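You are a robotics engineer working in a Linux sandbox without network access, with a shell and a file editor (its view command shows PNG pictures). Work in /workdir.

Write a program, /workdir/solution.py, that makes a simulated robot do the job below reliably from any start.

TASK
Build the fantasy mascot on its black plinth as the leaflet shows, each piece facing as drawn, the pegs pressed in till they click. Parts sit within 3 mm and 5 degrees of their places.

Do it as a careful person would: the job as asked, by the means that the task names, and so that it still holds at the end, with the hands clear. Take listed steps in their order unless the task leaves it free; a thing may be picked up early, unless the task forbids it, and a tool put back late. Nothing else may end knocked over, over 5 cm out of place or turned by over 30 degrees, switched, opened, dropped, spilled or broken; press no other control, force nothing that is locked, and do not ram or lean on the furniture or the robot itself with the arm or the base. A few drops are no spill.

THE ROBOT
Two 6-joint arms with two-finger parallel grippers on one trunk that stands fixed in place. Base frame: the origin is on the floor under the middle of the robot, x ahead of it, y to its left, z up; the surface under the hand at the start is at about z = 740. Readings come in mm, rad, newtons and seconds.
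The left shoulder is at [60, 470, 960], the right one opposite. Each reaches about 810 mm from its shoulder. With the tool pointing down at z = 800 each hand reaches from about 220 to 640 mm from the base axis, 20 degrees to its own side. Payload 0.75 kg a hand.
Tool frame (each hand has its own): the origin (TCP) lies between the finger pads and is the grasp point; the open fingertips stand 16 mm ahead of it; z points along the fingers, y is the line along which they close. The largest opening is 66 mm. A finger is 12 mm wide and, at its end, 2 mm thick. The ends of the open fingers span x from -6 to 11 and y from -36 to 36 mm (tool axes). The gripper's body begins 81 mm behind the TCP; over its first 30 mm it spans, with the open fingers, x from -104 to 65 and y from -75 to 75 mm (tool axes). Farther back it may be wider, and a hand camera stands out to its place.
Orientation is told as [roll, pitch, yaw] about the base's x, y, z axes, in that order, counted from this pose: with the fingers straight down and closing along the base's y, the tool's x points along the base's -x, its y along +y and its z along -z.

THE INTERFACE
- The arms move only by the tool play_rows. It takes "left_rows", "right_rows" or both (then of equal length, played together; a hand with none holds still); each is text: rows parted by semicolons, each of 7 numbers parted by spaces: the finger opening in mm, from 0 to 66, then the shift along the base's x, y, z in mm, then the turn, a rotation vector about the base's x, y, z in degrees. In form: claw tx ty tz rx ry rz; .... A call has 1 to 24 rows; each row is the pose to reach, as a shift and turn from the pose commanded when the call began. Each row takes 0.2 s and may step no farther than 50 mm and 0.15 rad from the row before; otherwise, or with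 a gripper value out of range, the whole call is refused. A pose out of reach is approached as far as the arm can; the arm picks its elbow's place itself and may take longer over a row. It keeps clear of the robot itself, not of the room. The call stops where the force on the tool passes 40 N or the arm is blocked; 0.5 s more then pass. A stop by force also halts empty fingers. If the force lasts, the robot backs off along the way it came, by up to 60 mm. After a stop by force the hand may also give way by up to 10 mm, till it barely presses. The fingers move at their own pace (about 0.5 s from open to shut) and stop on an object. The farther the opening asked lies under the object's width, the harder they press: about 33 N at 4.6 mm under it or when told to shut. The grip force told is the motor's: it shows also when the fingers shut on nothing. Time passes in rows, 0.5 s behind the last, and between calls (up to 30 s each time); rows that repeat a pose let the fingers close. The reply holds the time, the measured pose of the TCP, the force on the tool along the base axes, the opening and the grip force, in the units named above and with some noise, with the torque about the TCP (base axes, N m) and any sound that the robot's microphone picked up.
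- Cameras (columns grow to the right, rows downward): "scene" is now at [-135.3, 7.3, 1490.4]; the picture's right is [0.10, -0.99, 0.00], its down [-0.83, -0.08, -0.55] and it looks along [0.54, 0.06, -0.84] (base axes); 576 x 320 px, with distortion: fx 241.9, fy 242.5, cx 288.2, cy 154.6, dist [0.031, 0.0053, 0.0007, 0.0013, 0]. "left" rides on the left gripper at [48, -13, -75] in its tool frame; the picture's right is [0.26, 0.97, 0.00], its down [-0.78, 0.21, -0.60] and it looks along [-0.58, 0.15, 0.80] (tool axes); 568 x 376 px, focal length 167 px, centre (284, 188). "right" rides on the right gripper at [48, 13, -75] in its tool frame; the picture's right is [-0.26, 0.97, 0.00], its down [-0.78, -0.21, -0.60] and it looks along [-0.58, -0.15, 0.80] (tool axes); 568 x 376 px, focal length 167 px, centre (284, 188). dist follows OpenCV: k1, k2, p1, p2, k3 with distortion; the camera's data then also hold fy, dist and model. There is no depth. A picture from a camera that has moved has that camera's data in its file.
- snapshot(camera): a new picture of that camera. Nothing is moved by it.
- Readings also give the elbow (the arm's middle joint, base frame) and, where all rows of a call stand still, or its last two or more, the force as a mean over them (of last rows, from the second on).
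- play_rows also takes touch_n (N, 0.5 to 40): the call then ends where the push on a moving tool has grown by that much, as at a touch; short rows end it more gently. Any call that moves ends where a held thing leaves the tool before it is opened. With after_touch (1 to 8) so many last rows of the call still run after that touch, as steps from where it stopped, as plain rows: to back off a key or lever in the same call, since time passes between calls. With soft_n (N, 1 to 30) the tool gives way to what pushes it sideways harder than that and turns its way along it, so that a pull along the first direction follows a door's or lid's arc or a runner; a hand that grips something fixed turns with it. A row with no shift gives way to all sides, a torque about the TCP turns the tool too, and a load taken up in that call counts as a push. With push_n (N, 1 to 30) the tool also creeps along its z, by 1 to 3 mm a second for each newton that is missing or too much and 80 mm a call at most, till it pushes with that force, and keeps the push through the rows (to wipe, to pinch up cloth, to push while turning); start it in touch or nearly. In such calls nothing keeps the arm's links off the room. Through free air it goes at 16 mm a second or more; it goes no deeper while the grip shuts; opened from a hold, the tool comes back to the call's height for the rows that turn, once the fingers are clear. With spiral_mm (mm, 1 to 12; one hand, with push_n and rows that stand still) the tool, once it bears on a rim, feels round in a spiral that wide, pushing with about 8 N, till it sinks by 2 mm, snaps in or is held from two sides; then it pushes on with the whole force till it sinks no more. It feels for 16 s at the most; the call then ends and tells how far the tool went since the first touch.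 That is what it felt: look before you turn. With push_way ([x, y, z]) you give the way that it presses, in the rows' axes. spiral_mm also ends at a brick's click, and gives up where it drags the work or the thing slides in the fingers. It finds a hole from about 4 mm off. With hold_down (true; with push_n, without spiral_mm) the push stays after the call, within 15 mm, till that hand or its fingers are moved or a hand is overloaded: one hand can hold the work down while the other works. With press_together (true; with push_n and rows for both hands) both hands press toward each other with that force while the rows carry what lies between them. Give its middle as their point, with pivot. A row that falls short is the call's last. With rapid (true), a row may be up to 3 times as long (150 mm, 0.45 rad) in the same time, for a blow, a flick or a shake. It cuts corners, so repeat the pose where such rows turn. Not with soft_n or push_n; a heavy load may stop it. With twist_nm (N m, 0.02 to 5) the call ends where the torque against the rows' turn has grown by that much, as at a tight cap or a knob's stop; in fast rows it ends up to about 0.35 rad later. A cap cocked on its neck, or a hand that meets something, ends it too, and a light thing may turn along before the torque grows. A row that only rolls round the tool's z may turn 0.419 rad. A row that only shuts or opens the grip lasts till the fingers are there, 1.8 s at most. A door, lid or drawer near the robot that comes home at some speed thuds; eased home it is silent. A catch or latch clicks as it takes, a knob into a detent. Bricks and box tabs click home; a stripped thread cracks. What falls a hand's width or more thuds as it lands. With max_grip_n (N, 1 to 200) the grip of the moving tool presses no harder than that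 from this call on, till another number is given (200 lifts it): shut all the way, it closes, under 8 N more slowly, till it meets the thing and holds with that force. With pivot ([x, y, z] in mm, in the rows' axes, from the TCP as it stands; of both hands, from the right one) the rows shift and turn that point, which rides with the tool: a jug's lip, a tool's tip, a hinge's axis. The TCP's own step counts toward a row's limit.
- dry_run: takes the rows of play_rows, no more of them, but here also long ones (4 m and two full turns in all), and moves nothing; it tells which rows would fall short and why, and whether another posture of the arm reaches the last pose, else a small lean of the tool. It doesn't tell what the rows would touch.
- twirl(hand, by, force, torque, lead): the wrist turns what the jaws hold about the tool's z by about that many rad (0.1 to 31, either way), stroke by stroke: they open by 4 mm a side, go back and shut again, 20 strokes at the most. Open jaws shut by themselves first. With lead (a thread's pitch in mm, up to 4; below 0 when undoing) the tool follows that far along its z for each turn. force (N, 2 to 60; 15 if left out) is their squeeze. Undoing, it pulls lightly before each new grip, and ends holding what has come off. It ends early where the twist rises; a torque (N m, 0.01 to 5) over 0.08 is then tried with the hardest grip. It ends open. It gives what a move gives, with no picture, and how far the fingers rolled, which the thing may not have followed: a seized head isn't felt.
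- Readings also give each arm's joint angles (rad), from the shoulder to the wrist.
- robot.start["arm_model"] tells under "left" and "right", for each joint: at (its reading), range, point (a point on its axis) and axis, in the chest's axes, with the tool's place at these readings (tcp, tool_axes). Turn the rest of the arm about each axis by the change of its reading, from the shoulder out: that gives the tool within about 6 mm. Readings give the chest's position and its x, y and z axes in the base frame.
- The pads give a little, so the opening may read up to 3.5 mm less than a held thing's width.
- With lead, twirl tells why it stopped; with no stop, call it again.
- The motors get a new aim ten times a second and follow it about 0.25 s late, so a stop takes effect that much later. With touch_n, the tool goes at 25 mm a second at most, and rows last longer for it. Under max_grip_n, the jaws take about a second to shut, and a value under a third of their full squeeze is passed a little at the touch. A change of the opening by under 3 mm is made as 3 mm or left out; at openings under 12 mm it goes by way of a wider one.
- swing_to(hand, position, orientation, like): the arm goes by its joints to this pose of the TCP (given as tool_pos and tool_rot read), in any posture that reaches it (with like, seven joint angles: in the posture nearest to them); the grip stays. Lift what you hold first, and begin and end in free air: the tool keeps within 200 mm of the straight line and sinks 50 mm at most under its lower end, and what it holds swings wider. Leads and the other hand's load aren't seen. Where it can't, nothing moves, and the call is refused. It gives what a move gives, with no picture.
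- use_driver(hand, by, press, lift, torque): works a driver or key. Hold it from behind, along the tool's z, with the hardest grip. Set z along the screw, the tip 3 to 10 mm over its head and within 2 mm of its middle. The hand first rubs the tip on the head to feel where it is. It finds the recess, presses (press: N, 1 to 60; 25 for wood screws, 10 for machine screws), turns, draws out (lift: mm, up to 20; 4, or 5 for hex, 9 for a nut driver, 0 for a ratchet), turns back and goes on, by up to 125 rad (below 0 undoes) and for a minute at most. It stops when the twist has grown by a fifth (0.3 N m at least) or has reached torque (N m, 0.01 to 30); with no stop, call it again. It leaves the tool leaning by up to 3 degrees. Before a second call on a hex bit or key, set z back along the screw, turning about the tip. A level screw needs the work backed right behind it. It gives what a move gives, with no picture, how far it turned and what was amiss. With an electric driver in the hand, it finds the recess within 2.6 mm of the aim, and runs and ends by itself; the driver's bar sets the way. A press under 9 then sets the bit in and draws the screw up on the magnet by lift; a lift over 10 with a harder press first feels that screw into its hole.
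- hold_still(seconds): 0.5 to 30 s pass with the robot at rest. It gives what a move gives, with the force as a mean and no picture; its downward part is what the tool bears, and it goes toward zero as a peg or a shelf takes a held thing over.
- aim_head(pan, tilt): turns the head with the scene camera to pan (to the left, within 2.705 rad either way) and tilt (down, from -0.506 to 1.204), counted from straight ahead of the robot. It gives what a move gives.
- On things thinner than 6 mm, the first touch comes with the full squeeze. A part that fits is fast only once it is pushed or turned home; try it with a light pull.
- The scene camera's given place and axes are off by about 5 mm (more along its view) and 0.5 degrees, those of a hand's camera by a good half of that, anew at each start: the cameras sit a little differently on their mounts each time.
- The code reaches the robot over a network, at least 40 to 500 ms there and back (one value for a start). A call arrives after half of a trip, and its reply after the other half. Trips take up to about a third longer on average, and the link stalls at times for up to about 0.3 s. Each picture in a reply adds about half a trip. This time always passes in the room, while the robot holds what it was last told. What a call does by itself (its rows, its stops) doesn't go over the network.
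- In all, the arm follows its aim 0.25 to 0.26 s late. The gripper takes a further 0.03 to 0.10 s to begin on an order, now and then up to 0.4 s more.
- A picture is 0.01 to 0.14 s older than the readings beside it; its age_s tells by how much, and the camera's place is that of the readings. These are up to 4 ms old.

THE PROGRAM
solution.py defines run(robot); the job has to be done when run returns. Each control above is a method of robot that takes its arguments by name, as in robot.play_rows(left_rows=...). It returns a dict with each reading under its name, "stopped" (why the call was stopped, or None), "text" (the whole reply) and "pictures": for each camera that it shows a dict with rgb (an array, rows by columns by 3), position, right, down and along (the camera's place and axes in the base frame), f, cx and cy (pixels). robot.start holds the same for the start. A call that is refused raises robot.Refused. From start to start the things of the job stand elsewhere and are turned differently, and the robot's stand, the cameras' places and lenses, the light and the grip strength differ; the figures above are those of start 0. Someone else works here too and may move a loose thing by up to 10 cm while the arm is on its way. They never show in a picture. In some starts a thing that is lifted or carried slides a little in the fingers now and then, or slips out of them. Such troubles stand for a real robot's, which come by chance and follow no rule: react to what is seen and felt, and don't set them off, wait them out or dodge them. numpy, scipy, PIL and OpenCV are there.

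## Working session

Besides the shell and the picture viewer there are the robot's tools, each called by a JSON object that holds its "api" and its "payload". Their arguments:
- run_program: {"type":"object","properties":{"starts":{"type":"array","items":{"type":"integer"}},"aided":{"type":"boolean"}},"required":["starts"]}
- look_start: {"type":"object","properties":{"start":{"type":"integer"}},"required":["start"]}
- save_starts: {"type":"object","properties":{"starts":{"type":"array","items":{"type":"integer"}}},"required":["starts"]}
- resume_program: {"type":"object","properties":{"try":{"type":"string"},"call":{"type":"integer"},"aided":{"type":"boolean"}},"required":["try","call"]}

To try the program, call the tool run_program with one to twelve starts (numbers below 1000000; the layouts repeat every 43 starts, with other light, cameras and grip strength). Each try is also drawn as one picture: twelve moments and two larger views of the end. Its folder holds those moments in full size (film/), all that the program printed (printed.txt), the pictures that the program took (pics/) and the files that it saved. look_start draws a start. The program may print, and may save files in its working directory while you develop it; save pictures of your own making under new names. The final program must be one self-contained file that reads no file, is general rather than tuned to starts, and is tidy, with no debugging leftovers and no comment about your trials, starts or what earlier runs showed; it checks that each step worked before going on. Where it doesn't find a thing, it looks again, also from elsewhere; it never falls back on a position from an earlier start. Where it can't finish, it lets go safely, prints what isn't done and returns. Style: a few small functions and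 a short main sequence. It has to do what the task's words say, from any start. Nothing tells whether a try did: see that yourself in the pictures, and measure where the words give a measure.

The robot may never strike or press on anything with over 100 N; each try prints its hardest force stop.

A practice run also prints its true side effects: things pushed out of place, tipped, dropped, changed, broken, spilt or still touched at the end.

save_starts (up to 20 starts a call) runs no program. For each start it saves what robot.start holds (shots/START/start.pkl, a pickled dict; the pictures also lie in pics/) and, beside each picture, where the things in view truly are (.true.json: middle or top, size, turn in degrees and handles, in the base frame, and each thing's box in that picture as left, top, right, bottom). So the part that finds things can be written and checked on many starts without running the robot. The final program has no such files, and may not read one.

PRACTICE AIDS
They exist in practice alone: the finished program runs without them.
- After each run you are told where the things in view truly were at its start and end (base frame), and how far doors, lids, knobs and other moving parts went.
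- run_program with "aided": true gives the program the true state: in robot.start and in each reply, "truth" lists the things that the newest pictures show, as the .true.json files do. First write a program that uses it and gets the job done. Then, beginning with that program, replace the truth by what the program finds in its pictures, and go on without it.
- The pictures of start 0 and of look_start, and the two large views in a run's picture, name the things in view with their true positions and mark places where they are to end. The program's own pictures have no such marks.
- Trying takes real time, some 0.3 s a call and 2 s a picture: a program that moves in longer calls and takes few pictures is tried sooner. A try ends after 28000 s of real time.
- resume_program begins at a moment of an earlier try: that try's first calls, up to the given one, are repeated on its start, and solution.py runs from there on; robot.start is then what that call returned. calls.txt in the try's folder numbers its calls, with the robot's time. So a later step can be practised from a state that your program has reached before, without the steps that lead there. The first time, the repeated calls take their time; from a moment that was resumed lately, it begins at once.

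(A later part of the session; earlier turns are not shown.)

```bash
cd /workdir && cat src/p_hands.py src/q_seat.py
```

```text
# ---------------------------------------------------------------- picking up and handing over


def set_claw(arm, opening):
    arm.claw = float(opening)
    play({arm: [arm.aim]})


def steer(arm, T, pace=.3):
    """Moves the tool to a pose, and learns from what is left of the error."""
    glide(arm, T, pace=pace, still=True)
    arm.trim = arm.trim + min(.35, 2 / norm(T[:3, 3] - arm.tool[:3, 3])) * (arm.joints_for(T) - arm.q)


def take_hold(arm, thing, grasp):
    """Goes in from the pose behind a grasp and shuts the fingers on the piece."""
    def error(back):
        return norm(apply(inv(thing.T @ grasp.G[0]), arm.tool[:3, 3]) + back * UP)

    for _ in range(4):
        steer(arm, thing.T @ grasp.G[0] @ shift(z=-10), .4)
        if error(10) < 1.2:
            break
    for _ in range(2):
        glide(arm, thing.T @ grasp.G[0], pace=.2, still=True)
        say('  at grasp', change(thing.T @ grasp.G[0], arm.tool), arm.force)  # DEV
        if error(0) < 1.3:
            break
    else:
        play({arm: [resting_aim(arm, arm.q)]})
    opening, grip = arm.claw, inv(arm.tool) @ thing.T
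    if error(0) < 7:
        set_claw(arm, 0)
    say('  shut', thing.kind, arm.opening, grasp.width)  # DEV
    if arm.claw or not max(grasp.width[0] - 7, 2) < arm.opening < grasp.width[0] + 6:
        let_go(arm, opening)
        raise Trouble('the fingers missed the %s' % thing.kind)
    grip[1, 3] += grasp.G[0, :3, 1] @ (inv(grip)[:3, 3] - grasp.G[0, :3, 3])
    arm.load, arm.grip, arm.grasp = thing, about_pads(.8 * grasp.skew[0]) @ grip, grasp


def let_go(arm, opening):
    arm.load = None
    set_claw(arm, opening)
    glide(arm, arm.tool @ shift(z=-12), arm.tool @ shift(z=-BACK), pace=.3)


def held(arm):
    """The grasp that a hand has now."""
    return arm.grasp._replace(G=inv(arm.grip)[None], cost=np.zeros(1))


def holder_of(world):
    return next((arm for arm in world.arms if arm.load), None)


def both_views(world):
    return [snapshot(world, name) for name in SIDES]


def matched(result, limit):
    return (result.misfit < limit) & (result.pixels > 60)


def match(thing, views, sway, spread, pivot, scatter, holder=None):
    """Fits a thing to views. If that fails, poses scattered about a pivot are tried. Tells whether it matches."""
    start, fronts = thing.T, [view.front([thing]) for view in views]
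    result = fit([[thing]], views, [spread], (3, 2, 1.4, 1.4, 1, 1, .7), sway, fronts, holder)
    say('  match', thing.kind, result.misfit, result.pixels, change(inv(pivot) @ start, inv(pivot) @ thing.T))  # DEV
    if matched(result, .4):
        return True
    moves = pivot @ step_pose(RANDOM.uniform(-1, 1, (40, 6)) * scatter) @ inv(pivot)
    trials = [Thing(thing.kind, T) for T in (thing.T, start, *moves @ start)]
    for grains, kept in (((3, 3, 2), 8), ((2, 1.4, 1.4), 2), ((1, 1, 1, .7, .7), 1)):
        results = [fit([[trial]], views, [(6, np.minimum(5 * np.array(spread[1]), .2))], grains, sway, fronts, holder)
                   for trial in trials]
        seen = np.array([result.pixels[0] for result in results])
        order = np.argsort([result.misfit[0] for result in results] + (seen < .4 * np.median(seen)))
        trials, result = [trials[i] for i in order[:kept]], results[order[0]]
    say('  wide match', result.misfit, seen, change(inv(pivot) @ start, inv(pivot) @ trials[0].T))  # DEV
    thing.T = trials[0].T if matched(result, .45) else start
    return thing.T is not start


def leeway(arm, thing):
    """About what, and how far, a piece may have shifted and turned in a hand or on its own."""
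    if arm:
        return arm.tool @ shift(PAD_MIDDLE, 0, 8), [10, 1, 10, .05, .6, .05]
    return shift(*thing.middle), [8, 8, 1, .03, .03, .3]


def sways(views, arm):
    """How far the cameras may be off, if one hand's camera is taken to be right."""
    return [(.3, .002) if view.arm is arm else (2.5, .007) if arm else (1.5, .005) for view in views]


def fit_load(arm, views):
    """Measures how a piece sits in a hand, where it may have slid or swung."""
    check_hold(arm)
    found = match(arm.load, views, sways(views, arm), (2.5, .1), *leeway(arm, arm.load), arm)
    arm.grip = inv(arm.tool) @ arm.load.T
    return found


def come_to(world, arm, thing, grasp, floor=None):
    """Takes a hand to the pose behind a grasp."""
    if not arm.load:
        arm.claw = crowding(Obstacles(world, [thing]), arm, grasp, thing.T, floor)[1][0]
    q = arm.joints_for(thing.T @ grasp.G[0] @ pose(p=np.outer([-BACK, 0], UP)))
    make_room(world, arm, *q)
    travel(world, arm, q[0])


def come_to_loose(world, arm, thing, grasp):
    """Comes to a piece on the table, and measures from there how it lies."""
    come_to(world, arm, thing, grasp, floor_of(thing))
    if not match(thing, [snapshot(world, arm.name)], (.3, .001), (2, .04), *leeway(None, thing)):
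        raise Trouble('the %s is not where it was' % thing.kind)


def grain(view, grid, racked):
    """The fine pattern that a picture shows on a grid of points in the racks' tops."""
    free = (racked & (view.sample(shrink(view.front(), 7), grid) > view.project(grid)[1] - 8)).astype(np.float32)
    seen = np.log(view.sample(view.level(1).mean(2), grid) + 10) * free
    return (blur(seen, 1) / (blur(free, 1) + 1e-3) - blur(seen, 4) / (blur(free, 4) + 1e-3)) * free


def draw_out(world, arm):
    """Wiggles the held piece out of a rack. If the rack comes along, it is set back."""
    T, foot, before = arm.tool, lowest_of(arm.load), snapshot(world, arm.name)
    grid = np.dstack([*np.mgrid[-50.:51, -50:51] + foot[:2, None, None], np.full((101, 101), DECK - 2)])
    racked, height = in_rack(world, grid - 5 * UP), DECK + 8 - foot[2]
    pattern = grain(before, grid, racked)[4:-4, 4:-4]
    wiggles = [pose(spin(2, .06 * (-1) ** k), foot + .8 * spin(2, 2.1 * k)[0] + 2 * k * UP) @ shift(*-foot) @ T for k in range(7)]
    play({arm: [resting_aim(arm, arm.q)]})
    glide(arm, *wiggles, shift(z=height) @ T, pace=.15)
    after, rise = snapshot(world, arm.name), arm.tool[:3, 3] - T[:3, 3]
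    stays, rises = (cv2.matchTemplate(grain(after, grid + moved, racked), pattern, cv2.TM_CCORR_NORMED).max() for moved in (0, rise))
    say('  DRAW', stays, rises, round(height - rise[2], 1), CLOCK[1], change(T, arm.tool), arm.force); dump((world, before, after, grid), 'draw_%d.pkl' % CLOCK[1])  # DEV
    if rises > stays + .12 or rise[2] < height - 5:
        kind = arm.load.kind
        glide(arm, T, pace=.1)
        let_go(arm, arm.grasp.passage[0] + 12)
        raise Trouble('the %s sticks in the rack' % kind)


def pick(world, thing, arm, grasp):
    racked = in_rack(world, lowest_of(thing))
    come_to_loose(world, arm, thing, grasp)
    take_hold(arm, thing, grasp)
    if racked:
        draw_out(world, arm)
    glide(arm, shift(z=RISE - 20 * racked) @ arm.tool, pace=.25)
    fit_load(arm, [snapshot(world, arm.name)])


def meeting(world, giver, grasp):
    """Joint angles of both arms for a hand-over, the taker's still behind its grasp; None if there are none."""
    taker, count = giver.other, 6000
    tools = pose(Rotation.random(count, RANDOM).as_matrix(), RANDOM.uniform([290, -190, 810], [520, 190, 1020], (count, 3)))
    back = pose(p=np.outer([0, -BACK], UP))[:, None]
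    a, b = giver.joints_for(tools @ back), taker.joints_for(tools @ giver.grip @ grasp.G[0] @ back)
    costs = short_of(np.minimum(slack(a), slack(b)).min(0), .35, .08, .1) + 1.5 * peril(tools[:, :3, 3]) + (
        effort(a[0], giver.q) + effort(b[1], taker.q)) / 12
    obstacles = Obstacles(world, [giver.load])
    for i in cheapest(costs, 80):
        ours, theirs = arm_balls(giver, a[0, i]), arm_balls(taker, b[0, i])
        if (min(obstacles.room(giver, a[:, i]).min(), obstacles.room(taker, b[:, i]).min()) > 24
                and min(between(ours[-6:], theirs), between(ours, theirs[-6:])) > 30):
            return a[0, i], b[1, i]


def hand_over(world, giver, grasp, postures):
    taker, thing = giver.other, giver.load
    make_room(world, giver, postures[0])
    travel(world, giver, postures[0], still=True)
    taker.claw = min(grasp.passage[0] + 12, 66)
    travel(world, taker, postures[1], still=True)
    views = both_views(world)
    fit_load(giver, views)
    fit([[thing]], views, [(2, .02)], (1, .7, .7), sways(views, taker))
    take_hold(taker, thing, grasp)
    let_go(giver, np.clip(giver.grasp.passage[0] + 10, 12, 66))
    taker.note_pose(chain(taker.side, taker.reading)[0])
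    fit_load(taker, both_views(world))


def bring(world, arm, goal, tried, doubt):
    """Hands the held piece over till it is in a grasp that can seat it. Returns the arm that has it then.

    The doubt is a drawback of the grasp that it is in at first.
    """
    for hand_overs in (2, 1, 1, 0):
        obstacles, kind = Obstacles(world, [arm.load]), arm.load.kind
        stay = seatable(obstacles, arm, kind, held(arm), goal, 1).cost.min(initial=np.inf) + doubt * (hand_overs == 2)
        say('  stay', stay)  # DEV
        if stay < HAND_OVER + 1.5 or stay < np.inf and not hand_overs:
            return arm
        options = unlike(takers(obstacles, arm.other, kind, goal, hand_overs), tried)
        costs = clash(held(arm), options)[0] + options.cost
        say('  options', np.sort(costs)[:4])  # DEV
        for i in np.argsort(costs)[:min((costs < stay - 1).sum(), 8)]:
            postures = meeting(world, arm, options.take([i]))
            if postures:
                tried.append(options.G[i])
                hand_over(world, arm, options.take([i]), postures)
                arm = arm.other
                break
        else:
            if stay < np.inf:
                return arm
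    raise Trouble('no grasp can seat the %s' % kind)


def room_at(obstacles, kind, poses, limit):
    return obstacles.gaps(placed(poses, piece_balls(kind)[::2]), limit, 0)


def sequel(world, obstacles, kind, poses):
    """For poses of a piece on the table, the drawback of taking it from there straight to its seat."""
    goal, costs = next(thing.T for thing in blueprint(world) if thing.kind == kind), np.full(len(poses), 30.)
    for arm in world.arms:
        grasps = seatable(obstacles, arm, kind, grasps_of(kind), goal, 100).varied(8)
        for i, cost in enumerate(grasps.cost):
            costs = np.minimum(costs, cost + strain(arm, grasps.take([i])._replace(G=poses @ grasps.G[i]), pose()))
    return costs


def lay_down(world, arm):
    """Puts the held piece down on a free part of the table; a heavy one so that it needs no hand-over."""
    kind, obstacles, count = arm.load.kind, Obstacles(world, [arm.load]), 20000
    attitudes = rest_attitudes(kind)[:1 if kind in BALANCE else None]
    tumbles = RANDOM.uniform(0, 1, count) * (np.arange(count) % 3 == 0) * (kind not in BALANCE)
    R = spin(2, RANDOM.uniform(-np.pi, np.pi, count)) @ turn(RANDOM.normal(size=(count, 3)) * tumbles[:, None])
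    R = R @ RANDOM.choice(attitudes, count)
    heights = 12 * tumbles - (R[:, 2] @ hull_of(kind).T).min(1)
    places = np.c_[RANDOM.uniform(*world.extent, (count, 2)), TABLE + heights]
    poses = pose(R, places - R @ middle_of(kind))
    ways = held(arm).take(np.zeros(count, int))._replace(G=poses @ inv(arm.grip))
    reach = norm(places[:, :2] - [60, 470 * arm.side])
    ways = ways.plus(strain(arm, ways, pose()) + heights / 4 + ((reach - 400) / 150) ** 2 + peril(places) / 2 + 12 * tumbles
                     + short_of(norm(places - world.plinth.middle), 230, 0, 50))
    ways = ways.plus(short_of(room_at(obstacles, kind, ways.G @ arm.grip, 45), 45, 6, 15))
    if kind in BALANCE:
        ways = ways.plus(sequel(world, obstacles, kind, ways.G @ arm.grip))
    ways = ways.varied(100)
    way = best_of({arm: ways.plus(crowding(obstacles, arm, ways, pose())[0])})[1]
    say('  LAY', way.cost, describe(Thing(kind, way.G[0] @ arm.grip)))  # DEV
    q = arm.joints_for(shift(z=RISE) @ way.G[0])
    make_room(world, arm, q)
    travel(world, arm, q)
    glide(arm, way.G[0], pace=.15)
    let_go(arm, crowding(obstacles, arm, way, pose())[1][0])
# ---------------------------------------------------------------- seating a piece


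def depth_of(kind):
    """How deep a piece's joint goes."""
    pegs = part_of(kind).get('pegs')
    return -pegs[0][3] if pegs else 12


def joint_of(kind):
    return np.array(JOINTS.get(kind, (0, 0, 0)), float)


def assembly(world):
    return [world.plinth] + [thing for thing in world.things if thing.seated]


def hosts_of(world, seat):
    """The things to go by in seating a piece."""
    legs = [thing for thing in assembly(world) if seat.kind == 'body' and thing.kind.endswith('leg')]
    return [host_of(world, seat)] + legs


def showing(obstacles, cameras, things, joint, reach):
    """How large the things' surfaces within about a reach of a joint show in cameras."""
    points = np.vstack([thing.points(2.) for thing in things])
    normals = np.vstack([cloud(thing.kind, 2.)[1] @ thing.T[:3, :3].T for thing in things])
    worth = norm(normals) / (reach ** 2 + norm(points - joint) ** 2) ** 2
    chosen = RANDOM.choice(len(points), 24, p=worth / worth.sum())
    points, normals = points[chosen], unit(normals[chosen])
    x, y, z = np.moveaxis(apply(inv(cameras), points), -1, 0)
    rays, steps = unit(cameras[:, None, :3, 3] - points), np.cumsum(np.linspace(4, 9, 16))
    sizes = np.maximum((rays * normals).sum(-1), 0) * (np.abs(y + .58 * z) < .5 * z) * (np.abs(x) < 1.6 * z) * (130 / z) ** 2
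    i, j = np.nonzero(sizes)
    lines = (points + 3 * normals)[j, None] + rays[i, j, None] * steps[:, None]
    sizes[i, j] *= obstacles.gaps(np.dstack([lines, np.tile(1.5 + steps / 25, (len(i), 1))]), 1) > 0
    return sizes.mean(1)


def watch(world, arm, groups, joint, views):
    """A picture that shows groups of things round a joint well, from another side than the given views; None if there is no way."""
    obstacles = Obstacles(world, [], [arm.other])
    for distances, count in (((115, 190), 4000), ((130, 300), 15000)):
        q, sight = (found[:250] for found in viewpoints(obstacles, arm, joint + 5 * UP, distances, .1, count))
        if len(q) < 15 and count < 5000 or not len(q):
            continue
        cameras = arm.pose_at(q) @ arm.lens
        costs = .02 * effort(q, arm.q) + sum(1.5 * (sight @ unit(joint - view.C[:3, 3])) ** 2 for view in views)
        for things, reach in product(groups, (15, 70)):
            costs -= .5 * np.log(showing(obstacles, cameras, things, joint, reach) + .01)
        for i in np.argsort(costs)[:6]:
            way = route(obstacles, arm, q[i])
            if way is not None:
                say('  watch', len(q), costs[i].round(1), sight[i].round(2))  # DEV
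                arm.trim = np.zeros(6)
                with suppress(Stopped):
                    follow({arm: way}, still=True)
                return snapshot(world, arm.name)


def is_level(thing):
    return thing.kind in ('plinth', 'body')


def spread_of(host):
    return 3, (.001, .001, .01) if is_level(host) else .015


def move_mascot(world, moved, before):
    """Lets the rest of the mascot follow parts that have moved; small ones tell nothing of its turn."""
    T = moved[0].T
    move = pose(spin(2, turn_of(T[:3, :3] @ before[:3, :3].T)[2] * is_level(moved[0])), T[:3, 3]) @ shift(*-before[:3, 3])
    for other in assembly(world):
        if other not in moved:
            other.T = move @ other.T


def match_host(world, host, views):
    before = host.T
    found = match(host, views, (1.5, .005), spread_of(host), shift(*host.middle), [12, 12, 1, 0, 0, .1])
    move_mascot(world, [host], before)
    return found


def measure(world, thing, hosts, views):
    """Fits a piece and what it goes on to views. Tells whether both match; if not, their poses are kept."""
    holder, pair = holder_of(world), [thing] + hosts
    for again in (False, True):
        before = [each.T for each in pair]
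        result = fit([[thing], hosts], views, [(2, .04), spread_of(hosts[0])], (2, 1.4, 1, 1, .7, .7, .7),
                     sways(views, holder), holder=holder)
        say('  measure', result.misfit, result.pixels, 'piece', change(before[0], thing.T), 'host', change(before[1], hosts[0].T))  # DEV
        found = matched(result, .48 if again else .38)
        if found.all():
            move_mascot(world, hosts + [thing], before[1])
            break
        for each, T in zip(pair, before):
            each.T = T
        if again or result.pixels.min() < 60:
            break
        if not found[1]:
            match_host(world, hosts[0], views)
        if not found[0]:
            match(thing, views, sways(views, holder), (2.5, .1), *leeway(holder, thing), holder)
    if holder:
        holder.grip = inv(holder.tool) @ thing.T
    return found.all()


def sight_joint(world, thing, seat, views, arms):
    """Measures a piece against its seat, with a new picture by each of the arms in turn till both match.

    If the two hands' pictures never agree, those of the last arm decide.
    """
    hosts, joint = hosts_of(world, seat), apply(goal_of(world, seat), joint_of(seat.kind)) + 4 * UP
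    for arm in arms:
        view = watch(world, arm, [[thing], hosts], joint, [view for view in views if view.arm is arm])
        views += [view] if view else []
        if len(views) > 2 and measure(world, thing, hosts, views):
            return True
    views = [view for view in views if view.arm is arms[-1]]
    return len(views) > 1 and measure(world, thing, hosts, views)


def pushing(arm, point, force):
    """By how much the aims must lead the joints for the hand to push at a point with a force."""
    return jacobian(arm.side, arm.q, point)[:3].T @ force / 1000 / STIFFNESS


def offset_of(thing, goal):
    """Where the end of a piece's joint is, from where it belongs, and how the piece is turned."""
    T, tip = inv(goal) @ thing.T, joint_of(thing.kind) - depth_of(thing.kind) * UP
    return apply(T, tip) - tip, turn_of(T[:3, :3])


def line_up(arm, goal, height):
    """Steers the held piece to a height over a pose."""
    for count in range(7):
        off, turned = offset_of(arm.load, goal)
        say('    off', off.round(2), np.degrees(turned).round(1))  # DEV
        if norm(off[:2]) < .5 + .1 * count and abs(off[2] - height) < 2.2 and norm(turned) < .02:
            break
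        steer(arm, goal @ shift(z=height) @ inv(arm.grip))


def entered(thing, goal):
    off = offset_of(thing, goal)[0]
    return off[2] < depth_of(thing.kind) - 3 and norm(off[:2]) < 2.5


def lower_in(arm, goal):
    """Lowers the held piece toward a pose, and again if the arm strayed. Tells whether it went in."""
    depth = depth_of(arm.load.kind)
    for _ in range(2):
        line_up(arm, goal, depth + 4)
        glide(arm, goal @ shift(z=.45 * depth) @ inv(arm.grip), pace=.12)
        off = offset_of(arm.load, goal)[0]
        say('  in?', entered(arm.load, goal), off.round(1), arm.force)  # DEV
        if entered(arm.load, goal):
            return True
        glide(arm, shift(z=depth + 6 - off[2]) @ arm.tool, pace=.2, still=True)
        if norm(off[:2]) < .8:
            break
    return False


def insert(world, arm, seat):
    """Puts the held piece's joint into its seat. It counts as seated if pictures or a click confirm that."""
    thing, depth, goal, clicks = arm.load, depth_of(seat.kind), goal_of(world, seat), world.clicks
    q = arm.joints_for(goal @ pose(p=np.outer([depth + 12, 0], UP)) @ inv(arm.grip))
    make_room(world, arm, *q)
    travel(world, arm, q[0], still=True)
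    for attempt in range(7):
        check_hold(arm)
        if not sight_joint(world, thing, seat, [snapshot(world, arm.name)], [arm.other] * 3):
            raise Trouble('the %s or its seat is not to be seen' % seat.kind)
        goal = goal_of(world, seat)
        if lower_in(arm, goal @ pose(p=spin(2, 2.4 * attempt)[0] * .3 * attempt)):
            glide(arm, goal @ shift(z=1) @ inv(arm.grip), pace=.15, still=True)
            say('  down', *offset_of(thing, goal))  # DEV
            views = both_views(world)
            seen = measure(world, thing, hosts_of(world, seat), views) or sight_joint(world, thing, seat, views, [arm.other] * 2)
            say('  seen', seen, *offset_of(thing, goal_of(world, seat)))  # DEV
            if world.clicks > clicks or entered(thing, goal_of(world, seat)):
                thing.seated = seen or world.clicks > clicks
                return
            glide(arm, shift(z=depth + 8) @ arm.tool, pace=.2, still=True)
    raise Trouble('the %s did not find its hole' % seat.kind)


def push_way(world, seat, point):
    """The way to push from a point: toward the joint, but not so that the body rocks on its legs."""
    joint = apply(goal_of(world, seat), joint_of(seat.kind) - 7 * UP)
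    point, joint = apply(inv(world.plinth.T), np.array([point, joint]))
    slopes = np.mgrid[-.4:.41:.02, -.4:.41:.02].reshape(2, -1).T
    at_joint, at_legs = (point[:2] + slopes * (point[2] - z) for z in (joint[2], 58))
    costs = (norm(slopes) / .25) ** 2 + (norm(at_joint - joint[:2]) / 6) ** 2 * (seat.kind != 'body')
    costs += (norm(np.maximum(np.abs(at_legs) - [42, 17], 0)) / 12) ** 2 * (seat.host != 'plinth')
    return world.plinth.T[:3, :3] @ np.r_[slopes[costs.argmin()], -1]


def press(world, arm, seat, T, point, most):
    """Pushes from the tool's pose T, harder and harder, till it clicks or the fingers begin to slide."""
    rest, clicks, opening = resting_aim(arm, arm.joints_for(T)), world.clicks, arm.opening
    way, give = push_way(world, seat, point), 4.5 + .045 * max(point[2] - DECK - 58, 0)
    for force in np.r_[5, 9, 12:most + 1:2]:
        reply = play({arm: np.linspace(arm.aim, rest + pushing(arm, point, force * way), 3)[1:]}, rest=0)
        if force < 10:
            start = arm.tool
        moved = apply(arm.tool @ inv(start), point) - point
        say('    press', force, moved.round(1), np.degrees(turn_of(arm.tool[:3, :3] @ T[:3, :3].T)).round(1), arm.force, arm.opening)  # DEV
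        if cut_short(reply) or world.clicks > clicks or norm(moved * [1, 1, 1.7]) > give or arm.opening < opening - .6:
            break
    say('  PRESSED', force, 'of', round(most), way.round(2), moved.round(1), arm.force, round(arm.opening - opening, 1), world.clicks - clicks)  # DEV
    play({arm: np.linspace(arm.aim, resting_aim(arm, arm.q), 4)[1:]})


def release(world, arm):
    let_go(arm, crowding(Obstacles(world, [arm.load]), arm, held(arm), arm.load.T)[1][0])


def press_held(world, arm, seat):
    """Presses the held piece in, as hard as its grasp will bear."""
    goal = goal_of(world, seat)
    T = goal @ shift(z=offset_of(arm.load, goal)[0][2]) @ inv(arm.grip)
    press(world, arm, seat, T, apply(arm.tool, np.array([PAD_MIDDLE, 0, 8])), np.clip(20 + 45 * arm.grasp.wedge[0], 12, 34))


def best_of(options):
    """The arm with the best of its grasps, and that grasp."""
    arm = min(options, key=lambda arm: options[arm].cost.min(initial=np.inf))
    if not len(options[arm].cost):
        raise Trouble('no hand can get at the piece')
    return arm, options[arm].take([options[arm].cost.argmin()])


def sight_seated(world, arm, thing, seat):
    """Measures by one hand's camera where a seated piece and the rest of the mascot are."""
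    group, view = [thing] + hosts_of(world, seat), snapshot(world, arm.name)
    before = [each.T for each in group]
    result = fit([group], [view], [(3, (.002, .002, .01))], (3, 2, 1.4, 1, 1, .7), (.3, .002))
    say('  seated', result.misfit, result.pixels, change(before[0], thing.T))  # DEV
    if not matched(result, .5):
        for each, T in zip(group, before):
            each.T = T
        raise Trouble('the %s is not where it was' % thing.kind)
    move_mascot(world, group, before[0])


def press_anew(world, thing, seat, tried):
    """Takes a piece that stands loose in its seat where it widens under the fingers, and presses again."""
    grasps, obstacles = unlike(grasps_of(thing.kind), tried), Obstacles(world, [thing])
    grasps = grasps.plus((np.clip(.3 - grasps.wedge, 0, .6) / .15) ** 2)
    arm, grasp = best_of({arm: seatable(obstacles, arm, thing.kind, grasps, thing.T, 200) for arm in world.arms})
    say('  ANEW', arm.name, tell(grasp))  # DEV
    tried.append(grasp.G[0])
    come_to(world, arm, thing, grasp)
    sight_seated(world, arm, thing, seat)
    take_hold(arm, thing, grasp)
    fit_load(arm, [snapshot(world, arm.name)])
    press_held(world, arm, seat)
    release(world, arm)


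def poke(world, thing, seat, spot):
    """Presses on top of a piece with the shut fingertips."""
    points, obstacles = cloud(thing.kind, 1.)[0], Obstacles(world, [thing])
    pokes = fingertips(np.tile([*spot, points[norm(points[:, :2] - spot) < 6, 2].max()], (800, 1)))
    options = {arm: pokes.plus(strain(arm, pokes, thing.T)).varied(60) for arm in world.arms}
    arm, way = best_of({arm: found.plus(crowding(obstacles, arm, found, thing.T)[0]) for arm, found in options.items()})
    say('  POKE', arm.name, spot, tell(way))  # DEV
    come_to(world, arm, thing, way)
    sight_seated(world, arm, thing, seat)
    T = thing.T @ way.G[0]
    for _ in range(2):
        steer(arm, T @ shift(z=-8))
    glide(arm, T, pace=.1)
    press(world, arm, seat, T, apply(T, np.array([PAD_MIDDLE, 0, 16])), 30)
    glide(arm, T @ shift(z=-BACK))
```

```bash
cd /workdir && cat src/r_free.py src/s_main.py
```

```text
# ---------------------------------------------------------------- freeing a piece that is hard to get at

# The middles of the balls of 4 mm radius that stand for a fingertip.
TIP = np.array([[x, y, z] for x in (1.5, 6.5) for y, z in ((0, 13), (1, 6), (3, -2))])


def dot(a, b):
    return (a * b).sum(-1, keepdims=True)


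def pushers(arm, openings):
    """The middles of the balls that stand for a hand's fingertips and for what it holds, in the tool's frame."""
    balls = TIP + np.multiply.outer(openings, [[0, .5, 0]])
    parts = [balls, balls * [1, -1, 1]]
    if arm.load:
        points, normals = cloud(arm.load.kind, 2.)[:2]
        points = points - 3.5 * unit(normals)
        points = points[np.unique(np.floor(points / [7, 7, 8] + .5), axis=0, return_index=True)[1]]
        parts.append(np.tile(apply(arm.grip, points), (len(openings), 1, 1)))
    return np.concatenate(parts, 1)


def stroking(arm, rows, floor):
    """Rows of x, y, their shifts, bearing, lean, roll and opening as hands on the table, their balls and their strokes."""
    R = spin(2, rows[:, 4]) @ spin(1, rows[:, 5]) @ DOWN @ spin(2, rows[:, 6])
    openings = np.full(len(rows), arm.opening) if arm.load else rows[:, 7] * (rows[:, 7] > 14)
    balls = apply(pose(R), pushers(arm, openings))
    balls = np.take_along_axis(balls, balls[..., 2:].argsort(1), 1)
    places = np.c_[rows[:, :2] - balls[:, :12, :2].mean(1), floor + 4 - balls[:, 0, 2]]
    hands = Grasps(pose(R, places), openings, 0 * openings, 0 * openings, 3 - 3 * np.cos(rows[:, 5]), 0 * places)
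    return hands, balls + places[:, None], np.c_[rows[:, 2:4], np.zeros(len(rows))]


def slid(thing, balls, strokes):
    """The poses in which strokes of balls may leave a piece; what is not known is drawn by chance."""
    points, count = thing.points(1.), len(strokes)
    middle, tree, moves, riding = points.mean(0), cKDTree(points), pose(p=0 * strokes), np.zeros(count, bool)
    friction, radii = RANDOM.uniform(.15, .6, (count, 1)), RANDOM.uniform(.45, .9, (count, 1)) * norm(points[:, :2].std(0))
    balls = balls[:, :16] + RANDOM.normal(size=(count, 1, 3)) * [2, 2, .7]
    for share in np.linspace(0, 1, 45):
        tips = apply(inv(moves), balls + share * strokes[:, None])
        gaps, nearest = tree.query(tips, distance_upper_bound=4)
        i = np.flatnonzero((gaps.min(1) < 4) & ~riding)
        j = gaps[i].argmin(1)
        touches = points[nearest[i, j]]
        normals = unit(touches - tips[i, j]) * [1, 1, 0]
        riding[i], normals = norm(normals) < .45, unit(normals)
        ways, swings = np.einsum('nij,ni->nj', moves[i, :3, :3], strokes[i]), np.cross(UP, touches - middle) / radii[i]
        sticking, tangents = ways - swings * dot(swings, ways) / (1 + dot(swings, swings)), np.cross(UP, normals)
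        slants = dot(sticking, tangents) / np.maximum(dot(sticking, normals), .1)
        forces = normals + tangents * np.clip(slants, -friction[i], friction[i])
        forces *= (4 - gaps[i, j, None]) / np.maximum(dot(forces + swings * dot(swings, forces), normals), .5)
        moves[i] = moves[i] @ shift(*middle) @ step_pose(np.c_[forces, UP * dot(swings, forces) / radii[i]]) @ shift(*-middle)
    return moves @ thing.T


def hardship(world, obstacles, thing, source=pinches_of):
    """The drawback of the better ways to lift a piece."""
    costs = [liftable(obstacles, arm, thing, source(thing.kind), 60).cost for arm in world.arms]
    return np.sort(np.r_[np.concatenate(costs), 30, 30, 30])[:3] @ [.7, .2, .1]


def outlook(world, obstacles, thing):
    """A measure for poses of a piece: the drawback of the way that is left to one from which it is easy to lift."""
    moves = upright(RANDOM.normal(size=(1200, 3)) * [1, 1, .02] * RANDOM.uniform(20, 80, (1200, 1)), 0)
    goals = shift(*thing.middle) @ moves @ shift(*-thing.middle) @ thing.T
    goals = goals[room_at(obstacles, thing.kind, goals, 3) > 2][:250]
    drawbacks = [hardship(world, obstacles, Thing(thing.kind, T), grasps_of) for T in goals]
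    marks, room = RANDOM.choice(cloud(thing.kind, 4.)[0], 25), room_at(obstacles, thing.kind, thing.T, 2)

    def drawback(poses):
        ways = cdist(*(apply(T, marks).reshape(-1, 75) / 5 for T in (poses, goals)))
        places = apply(poses, middle_of(thing.kind))
        jam = np.clip(room - room_at(obstacles, thing.kind, poses, 2), 0, 6)
        far = np.maximum(remoteness(places) - 660, 0)
        return (ways / 5 + drawbacks).min(1, initial=60) + (far / 20) ** 2 + (jam / 1.5) ** 2 + 2 * peril(places)
    return drawback


def weigh_pushes(world, arm, thing, rows, drawback):
    """The best of rows that tell pushes, their drawbacks, and by how much they are likely to lessen that of the piece."""
    floor, now = floor_of(thing), drawback(thing.T[None])
    before, after = Obstacles(world, [arm.load]), Obstacles(world, [arm.load, thing])
    hands, balls, strokes = stroking(arm, rows, floor)
    stages = [hands._replace(G=pose(p=share * strokes) @ hands.G) for share in (0, .5, 1)]
    costs, gains = hands.cost + sum(strain(arm, stage, pose(), floor - 6) for stage in stages[::2]), np.zeros(len(rows))
    i = cheapest(costs + RANDOM.uniform(0, 30, len(rows)), 20000)
    n = [np.isfinite(costs).sum()]  # DEV
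    for obstacles, moves in ((before, 0 * strokes), (after, strokes), (after, strokes / 2), (before, -15 * hands.G[:, :3, 2])):
        moved = balls[i] + moves[i, None]
        i = i[obstacles.gaps(np.concatenate([moved, np.full_like(moved[..., :1], 4)], 2), 2, 0) > .5]
    i = i[:3000]
    n.append(len(i))  # DEV
    for repeats, kept in ((1, 600), (3, 100), (12, 25)):
        if len(i):
            many = np.repeat(i, repeats)
            ends = slid(thing, balls[many], strokes[many])
            found = now - drawback(ends) - 5 * (norm(ends[:, :3, 3] - thing.T[:3, 3]) < 3)
            gains[i] = np.maximum(found, found / 2).reshape(-1, repeats).mean(1)
            i = i[cheapest(costs[i] / 5 - gains[i], kept)]
        if len(i) and repeats == 1:
            for stage, obstacles in zip(stages, (before, after, after)):
                costs[i] += crowding(obstacles, arm, stage.take(i), pose(), floor)[0]
            i = i[np.isfinite(costs[i])]
            n.append(len(i))  # DEV
    say('    weigh', arm.name, np.array(n), now, gains[i[:2]], costs[i[:2]], rows[i[:1]].round(1))  # DEV
    return rows[i], now + costs[i] / 5 - gains[i], gains[i]


def plan_pushes(world, thing, arms):
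    """Ways to push a piece toward a better place, each as its drawback, the piece and the deed."""
    drawback, plans, count = outlook(world, Obstacles(world, [thing, arms[0].load]), thing), [], 50000
    for arm in arms:
        ways = spin(2, RANDOM.uniform(-np.pi, np.pi, count))[:, 0, :2]
        starts = RANDOM.choice(thing.points(), count)[:, :2] - ways * RANDOM.uniform(10, 45, (count, 1))
        bearings = np.arctan2(470 * arm.side - starts[:, 1], 60 - starts[:, 0]) + RANDOM.uniform(-1.46, 1.46, count) ** 3
        rows = np.c_[starts, ways * RANDOM.uniform(25, 85, (count, 1)), bearings,
                     RANDOM.uniform([0, -np.pi, -10], [1, np.pi, 50], (count, 3))]
        rows, costs, gains = weigh_pushes(world, arm, thing, rows, drawback)
        for spread in (1, .6, .3):
            if len(rows):
                changes = RANDOM.normal(size=(1500, 8)) * [6, 6, 12, 12, .2, .1, .3, 6] * spread
                rows, costs, gains = weigh_pushes(world, arm, thing, np.r_[rows, RANDOM.choice(rows, 1500) + changes], drawback)
        for i in np.flatnonzero(gains > 1)[:1]:
            deed = partial(push, world, arm, thing, *stroking(arm, rows[[i]], floor_of(thing)))
            plans.append((min(5 + costs[i], 18 + costs[i] / 20), thing, deed))
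    return plans


def clear_hands(world, keep=False):
    """Lets go of what stands in the mascot, lays down or keeps what is carried, and takes the hands out of the way."""
    for arm in sorted(world.arms, key=lambda arm: arm.load is not None):
        with suppress(Trouble):
            if arm.load and (arm.load.seated or arm.load is arm.other.load):
                release(world, arm)
            elif arm.load:
                glide(arm, shift(z=RISE) @ arm.tool, pace=.3)
        with suppress(Trouble):
            if arm.load and not (keep and arm.opening > 1.5):
                lay_down(world, arm)
        with suppress(Trouble):
            travel(world, arm, home(arm))


def views_of(world, place, distances):
    views, free = [], [arm for arm in world.arms if not arm.load]
    for _ in range(3):
        sights = [unit(place - view.C[:3, 3]) for view in views]
        view = look_at(world, free, place, distances, sights) or look_at(world, world.arms, place, distances, sights)
        views += [view] if view else []
    return views


def find_again(world, thing):
    """Looks for a loose piece where it was last, then round that place, then all over the table."""
    views = views_of(world, np.r_[thing.middle[:2], min(thing.middle[2], DECK)], (170, 230))
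    if lowest_of(thing)[2] > DECK + 5 or not match(thing, views, (1.2, .004), (4, .1), *leeway(None, thing)):
        world.things = [other for other in world.things if other is not thing]
        take_stock(world, views)
        if lacking(world, thing.kind):
            search(world)


def push(world, arm, thing, hands, balls, strokes):
    """Lowers the fingertips, or what they hold, onto the table beside a piece and strokes along it."""
    was = thing.T  # DEV
    come_to(world, arm, thing, hands._replace(G=inv(thing.T) @ hands.G), floor_of(thing))
    for _ in range(2):
        steer(arm, hands.G[0] @ shift(z=-14), .4)
    glide(arm, hands.G[0], shift(z=-3) @ hands.G[0], pace=.15)
    T = shift(z=arm.tool[2, 3] - hands.G[0, 2, 3]) @ hands.G[0]
    say('  touch', (arm.tool - hands.G[0])[:3, 3].round(1), arm.force)  # DEV
    glide(arm, T, shift(*strokes[0]) @ T, pace=.15)
    say('  stroked', (arm.tool - T)[:3, 3].round(1), arm.force)  # DEV
    thing.T = slid(thing, balls, strokes)[0]
    outcome = thing.T  # DEV
    back = shift(*-5 * unit(strokes[0])) @ arm.tool
    glide(arm, back, back @ shift(z=-BACK), pace=.3)
    if arm.load:
        fit_load(arm, [snapshot(world, arm.name)])
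    find_again(world, thing)
    now = min(loose_of(world, thing.kind), key=lambda other: norm(other.middle - thing.middle), default=thing); dump((world, was, balls, strokes, now.T), 'push_%d.pkl' % CLOCK[1])  # DEV
    say('  PUSHED', strokes[0].round(), hands.width, 'expected', describe(Thing(thing.kind, outcome)), 'got', describe(now))  # DEV


def set_aside(world, arm, thing, grasp):
    pick(world, thing, arm, grasp)
    lay_down(world, arm)


def plan_asides(world, thing, drawback):
    """Ways to set a piece down elsewhere, each as its drawback, the piece and the deed."""
    options = {arm: liftable(Obstacles(world, [thing]), arm, thing, pinches_of(thing.kind), 200) for arm in world.arms}
    return [(grasps.cost[i] + drawback, thing, partial(set_aside, world, arm, thing, grasps.take([i])))
            for arm, grasps in options.items() for i in cheapest(grasps.cost, 1)]


def remoteness(places):
    """How far places are from the nearer shoulder."""
    return np.hypot(places[..., 0] - 60, np.abs(places[..., 1]) - 470)


def rake(world, arm, thing, leg, grasp, goal):
    """Draws a piece nearer with a leg that is held by its upper end."""
    pick(world, leg, arm, grasp)
    arm = bring(world, arm, goal, [], 0)
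    for count in range(7):
        thing = min(loose_of(world, thing.kind), key=lambda other: norm(other.middle - thing.middle), default=thing)
        wanted = hardship(world, Obstacles(world, [thing, leg]), thing) > 4
        plans = plan_pushes(world, thing, [arm]) if wanted else []
        if not plans:
            break
        plans[0][2]()
    lay_down(world, arm)
    if not count:
        raise Trouble('there is no way to draw the %s nearer' % thing.kind)


def plan_rakes(world, thing, drawback):
    """Ways to get a leg into a grasp that reaches far toward a piece, each as its drawback, the piece and the deed."""
    shoulder = np.array([60, np.copysign(470, thing.middle[1]), TABLE + 15])
    out = unit((thing.middle - shoulder) * [1, 1, 0])
    goal = pose(spin(2, np.arctan2(-out[1], -out[0])) @ spin(1, .95), shoulder + 765 * out)
    return [(drawback + cost / 10, thing, partial(rake, world, arm, thing, leg, grasp, goal))
            for leg in loose_of(world, 'front leg') + loose_of(world, 'hind leg') if leg is not thing
            for cost, arm, grasp, _ in plan_picks(world, leg, goal)[:1] if cost < 25]


def best_move(world, thing, misses):
    """The best way to make a piece easier to get at: setting it or a neighbour aside, or pushing it."""
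    plans = [(np.inf, thing, None)] + plan_asides(world, thing, 5 + 3 * misses)
    if min(plan[0] for plan in plans) > 10:
        if lowest_of(thing)[2] < TABLE + 8 and not in_rack(world, lowest_of(thing)):
            plans += plan_pushes(world, thing, world.arms)
            plans += plan_rakes(world, thing, 14 + 2 * misses) if remoteness(thing.middle) > 675 else []
        for other in world.things[1:]:
            apart = norm((other.middle - thing.middle)[:2])
            if other is not thing and not other.seated and apart < 130:
                rest = hardship(world, Obstacles(world, [thing, other]), thing)
                plans += plan_asides(world, other, min(3 + rest, 11 + apart / 6))
    return min(plans, key=lambda plan: plan[0])


def hardest_piece(world, kind):
    """Of the pieces of a kind, the one that will be hardest to get at when its turn comes, and how hard."""
    step = next(step for step in STEPS if any(seat.kind == kind for seat in step))
    earlier = [seat.kind for seat in SEATS[:SEATS.index(step[0])]] + [kind]
    obstacles = Obstacles(world, [thing for thing in world.things if thing.kind in earlier],
                          coming=blueprint(world)[:SEATS.index(step[-1])])
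    found = [(thing, hardship(world, obstacles, thing, grasps_of))
             for thing in loose_of(world, kind) if not in_rack(world, lowest_of(thing))]
    return max(found, key=lambda pair: pair[1], default=(None, 0))


def clear_site(world):
    """Moves the pieces that are hard to get at, while the mascot is not yet in the way."""
    for kind in dict.fromkeys(seat.kind for seat in SEATS):
        misses = 0
        for _ in range(14):
            thing, later = hardest_piece(world, kind)
            cost, moved, deed = best_move(world, thing, misses) if later > 7 else (np.inf, None, None)
            say('SITE', describe(thing), later, cost, deed and (deed.func.__name__, deed.args[1].name, moved.kind)) if later > 7 else 0  # DEV
            if cost > later:
                break
            try:
                deed()
            except (Trouble, ValueError):
                trouble_dump(world, sys.exc_info()[1])  # DEV
                misses += 1
                clear_hands(world)
                with suppress(Trouble, ValueError):
                    find_again(world, moved)
# ---------------------------------------------------------------- the job


class Job:
    """A seat that is being filled: the piece for it, the grasps tried so far and the clicks heard before."""

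    def __init__(self, world, seat):
        self.seat, self.thing, self.tried, self.clicks = seat, None, [], world.clicks
        self.picks = self.presses = self.mishaps = 0


def search(world):
    """Sweeps the table, from other places each time, till no piece is lacking."""
    for spread in (10, 40, 60):
        if len(world.things) <= len(SEATS):
            take_stock(world, sweep(world, spread))


def survey(world):
    overview(world)
    sightings = calibrate_arms(world)
    views = sweep(world)
    world.leaflet, world.racks = find_leaflet(views, world.leaflet)[0], find_racks(views)
    world.widen(np.vstack(world.decks()))
    take_stock(world, views + [sighting.view for sighting in sightings])
    search(world)


def hardest(world, seats):
    """The seat that suffers most if the others are filled before it."""
    def drawback(seat, others):
        obstacles = Obstacles(world, coming=[Thing(other.kind, goal_of(world, other)) for other in others if other is not seat])
        return min(seatable(obstacles, arm, seat.kind, grasps_of(seat.kind), goal_of(world, seat), 100).cost.min(initial=50)
                   for arm in world.arms)
    return seats[0] if len(seats) == 1 else max(seats, key=lambda seat: drawback(seat, seats) - drawback(seat, []))


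def loose_of(world, kind):
    return [thing for thing in world.things if thing.kind == kind and not thing.seated]


def fetch(world, job):
    """Picks up a piece for a seat, after making it easier to get at if need be. Returns the arm that holds it."""
    kind, goal = job.seat.kind, goal_of(world, job.seat)
    for count in range(5):
        job.thing, loose = None, loose_of(world, kind)
        if not loose:
            raise Trouble('no %s is to be found' % kind)
        plans = [(*plan, thing) for thing in loose for plan in plan_picks(world, thing, goal, job.tried)]
        _, arm, grasp, hand_overs, thing = min(plans, key=lambda plan: plan[0], default=(0, None, None, 0, loose[0]))
        burden = np.inf if not plans else 2 * job.picks + liftable(
            Obstacles(world, [thing]), arm, thing, grasp._replace(cost=np.zeros(1)), 1).cost.sum()
        cost, job.thing, deed = best_move(world, thing, job.mishaps) if burden > 9 and count < 4 else (np.inf, thing, None)
        say('BURDEN', burden, cost, describe(thing), deed and (deed.func.__name__, deed.args[1].name, job.thing.kind)) if burden > 6 else 0  # DEV
        if cost + 4 >= burden:
            break
        deed()
        job.picks = 0
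    if not plans:
        raise Trouble('no hand can get at the %s' % kind)
    say('PLAN', kind, job.seat.place, arm.name, hand_overs, 'burden %.1f' % burden, tell(grasp), describe(thing))  # DEV
    job.thing, job.picks, job.mishaps = thing, job.picks + 1, 0
    job.tried.append(grasp.G[0])
    pick(world, thing, arm, grasp)
    return arm


def place(world, job):
    """Brings a piece to its seat, puts it in and presses."""
    if holder_of(world) and holder_of(world).load.kind != job.seat.kind:
        lay_down(world, holder_of(world))
    arm = holder_of(world) or fetch(world, job)
    job.thing = arm.load
    arm = bring(world, arm, goal_of(world, job.seat), job.tried, 3 * job.mishaps)
    insert(world, arm, job.seat)
    if world.clicks == job.clicks:
        job.tried.append(inv(arm.grip))
        press_held(world, arm, job.seat)
    if not job.thing.seated and world.clicks == job.clicks:
        raise Trouble('the %s may have missed its hole' % job.seat.kind)
    release(world, arm)


def press_again(world, job):
    spots, job.presses = SPOTS.get(job.seat.kind), job.presses + 1
    if spots:
        poke(world, job.thing, job.seat, spots[(job.presses - 1) % len(spots)])
    else:
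        press_anew(world, job.thing, job.seat, job.tried)


def stands_in_seat(world, job):
    """Whether pictures show the piece in its seat."""
    thing, seat, last, views = job.thing, job.seat, job.thing.T, both_views(world)
    thing.T = goal_of(world, seat)
    seen = measure(world, thing, hosts_of(world, seat), views) or sight_joint(world, thing, seat, views, world.arms)
    say('SEAT', seat.kind, 'clicks', world.clicks - job.clicks, seen, change(goal_of(world, seat), thing.T), (inv(host_of(world, seat).T) @ thing.T)[:3, 3].round(1), 'to plinth', change(world.plinth.T, thing.T))  # DEV
    thing.seated = seen and entered(thing, goal_of(world, seat))
    if not seen:
        thing.T = last
    return thing.seated


def find_mascot(world):
    """Measures anew where the mascot stands."""
    anchor = [thing for thing in assembly(world) if is_level(thing)][-1]
    views = views_of(world, anchor.middle, (190, 260))
    if not match_host(world, anchor, views):
        before, world.plinth.T = world.plinth.T, find_plinth(views, world.plinth.T)[0]
        move_mascot(world, [world.plinth], before)
        if not match_host(world, anchor, views):
            moved, world.plinth.T = world.plinth.T, before
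            move_mascot(world, [world.plinth], moved)


def recover(world, job):
    """Takes the hands out of the way and finds out how things stand."""
    thing, job.mishaps = job.thing, job.mishaps + 1
    near = thing and norm(thing.middle - apply(goal_of(world, job.seat), middle_of(thing.kind))) < 60
    clear_hands(world, job.mishaps < 3 and thing and thing.kind == job.seat.kind)
    if near:
        thing.seated = False
        find_mascot(world)
    if thing in world.things and not holder_of(world) and not (near and stands_in_seat(world, job)):
        job.thing = None
        find_again(world, thing)
    if lacking(world, job.seat.kind):
        search(world)


def pressed_home(world, job):
    """Whether a piece that stands in its seat needs no more pressing."""
    return world.clicks > job.clicks or job.seat.kind == 'body'


def fill(world, seat):
    """Fills a seat; after a mishap it goes on from how things stand. Tells whether the piece is pressed home."""
    job = Job(world, seat)
    for _ in range(12):
        try:
            if not (job.thing and job.thing.seated):
                place(world, job)
            elif pressed_home(world, job) or job.presses > 3:
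                return pressed_home(world, job)
            else:
                press_again(world, job)
            if not stands_in_seat(world, job):
                raise Trouble('the %s is not in its seat' % seat.kind)
        except (Trouble, ValueError):
            trouble_dump(world, sys.exc_info()[1])  # DEV
            with suppress(Trouble, ValueError):
                recover(world, job)
            if not job.thing and not loose_of(world, seat.kind):
                raise Trouble('no %s is to be found' % seat.kind) from None
    raise Trouble('the %s could not be fitted' % seat.kind)


def build(world):
    """Follows the leaflet step by step."""
    for step in STEPS:
        seats = list(step)
        while seats:
            seat = hardest(world, seats)
            seats.remove(seat)
            if not fill(world, seat):
                print('Not done: the %s stands in its seat, but no click was heard.' % seat.kind)


def run(robot):
    world = World(robot)
    try:
        survey(world)
        clear_site(world)
        build(world)
    except Trouble as trouble:
        fitted = sum(thing.seated for thing in world.things)
        print('Not done: %s, so only %d of the %d pieces are fitted.' % (trouble, fitted, len(SEATS)))
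    if world.things:
        clear_hands(world)
```

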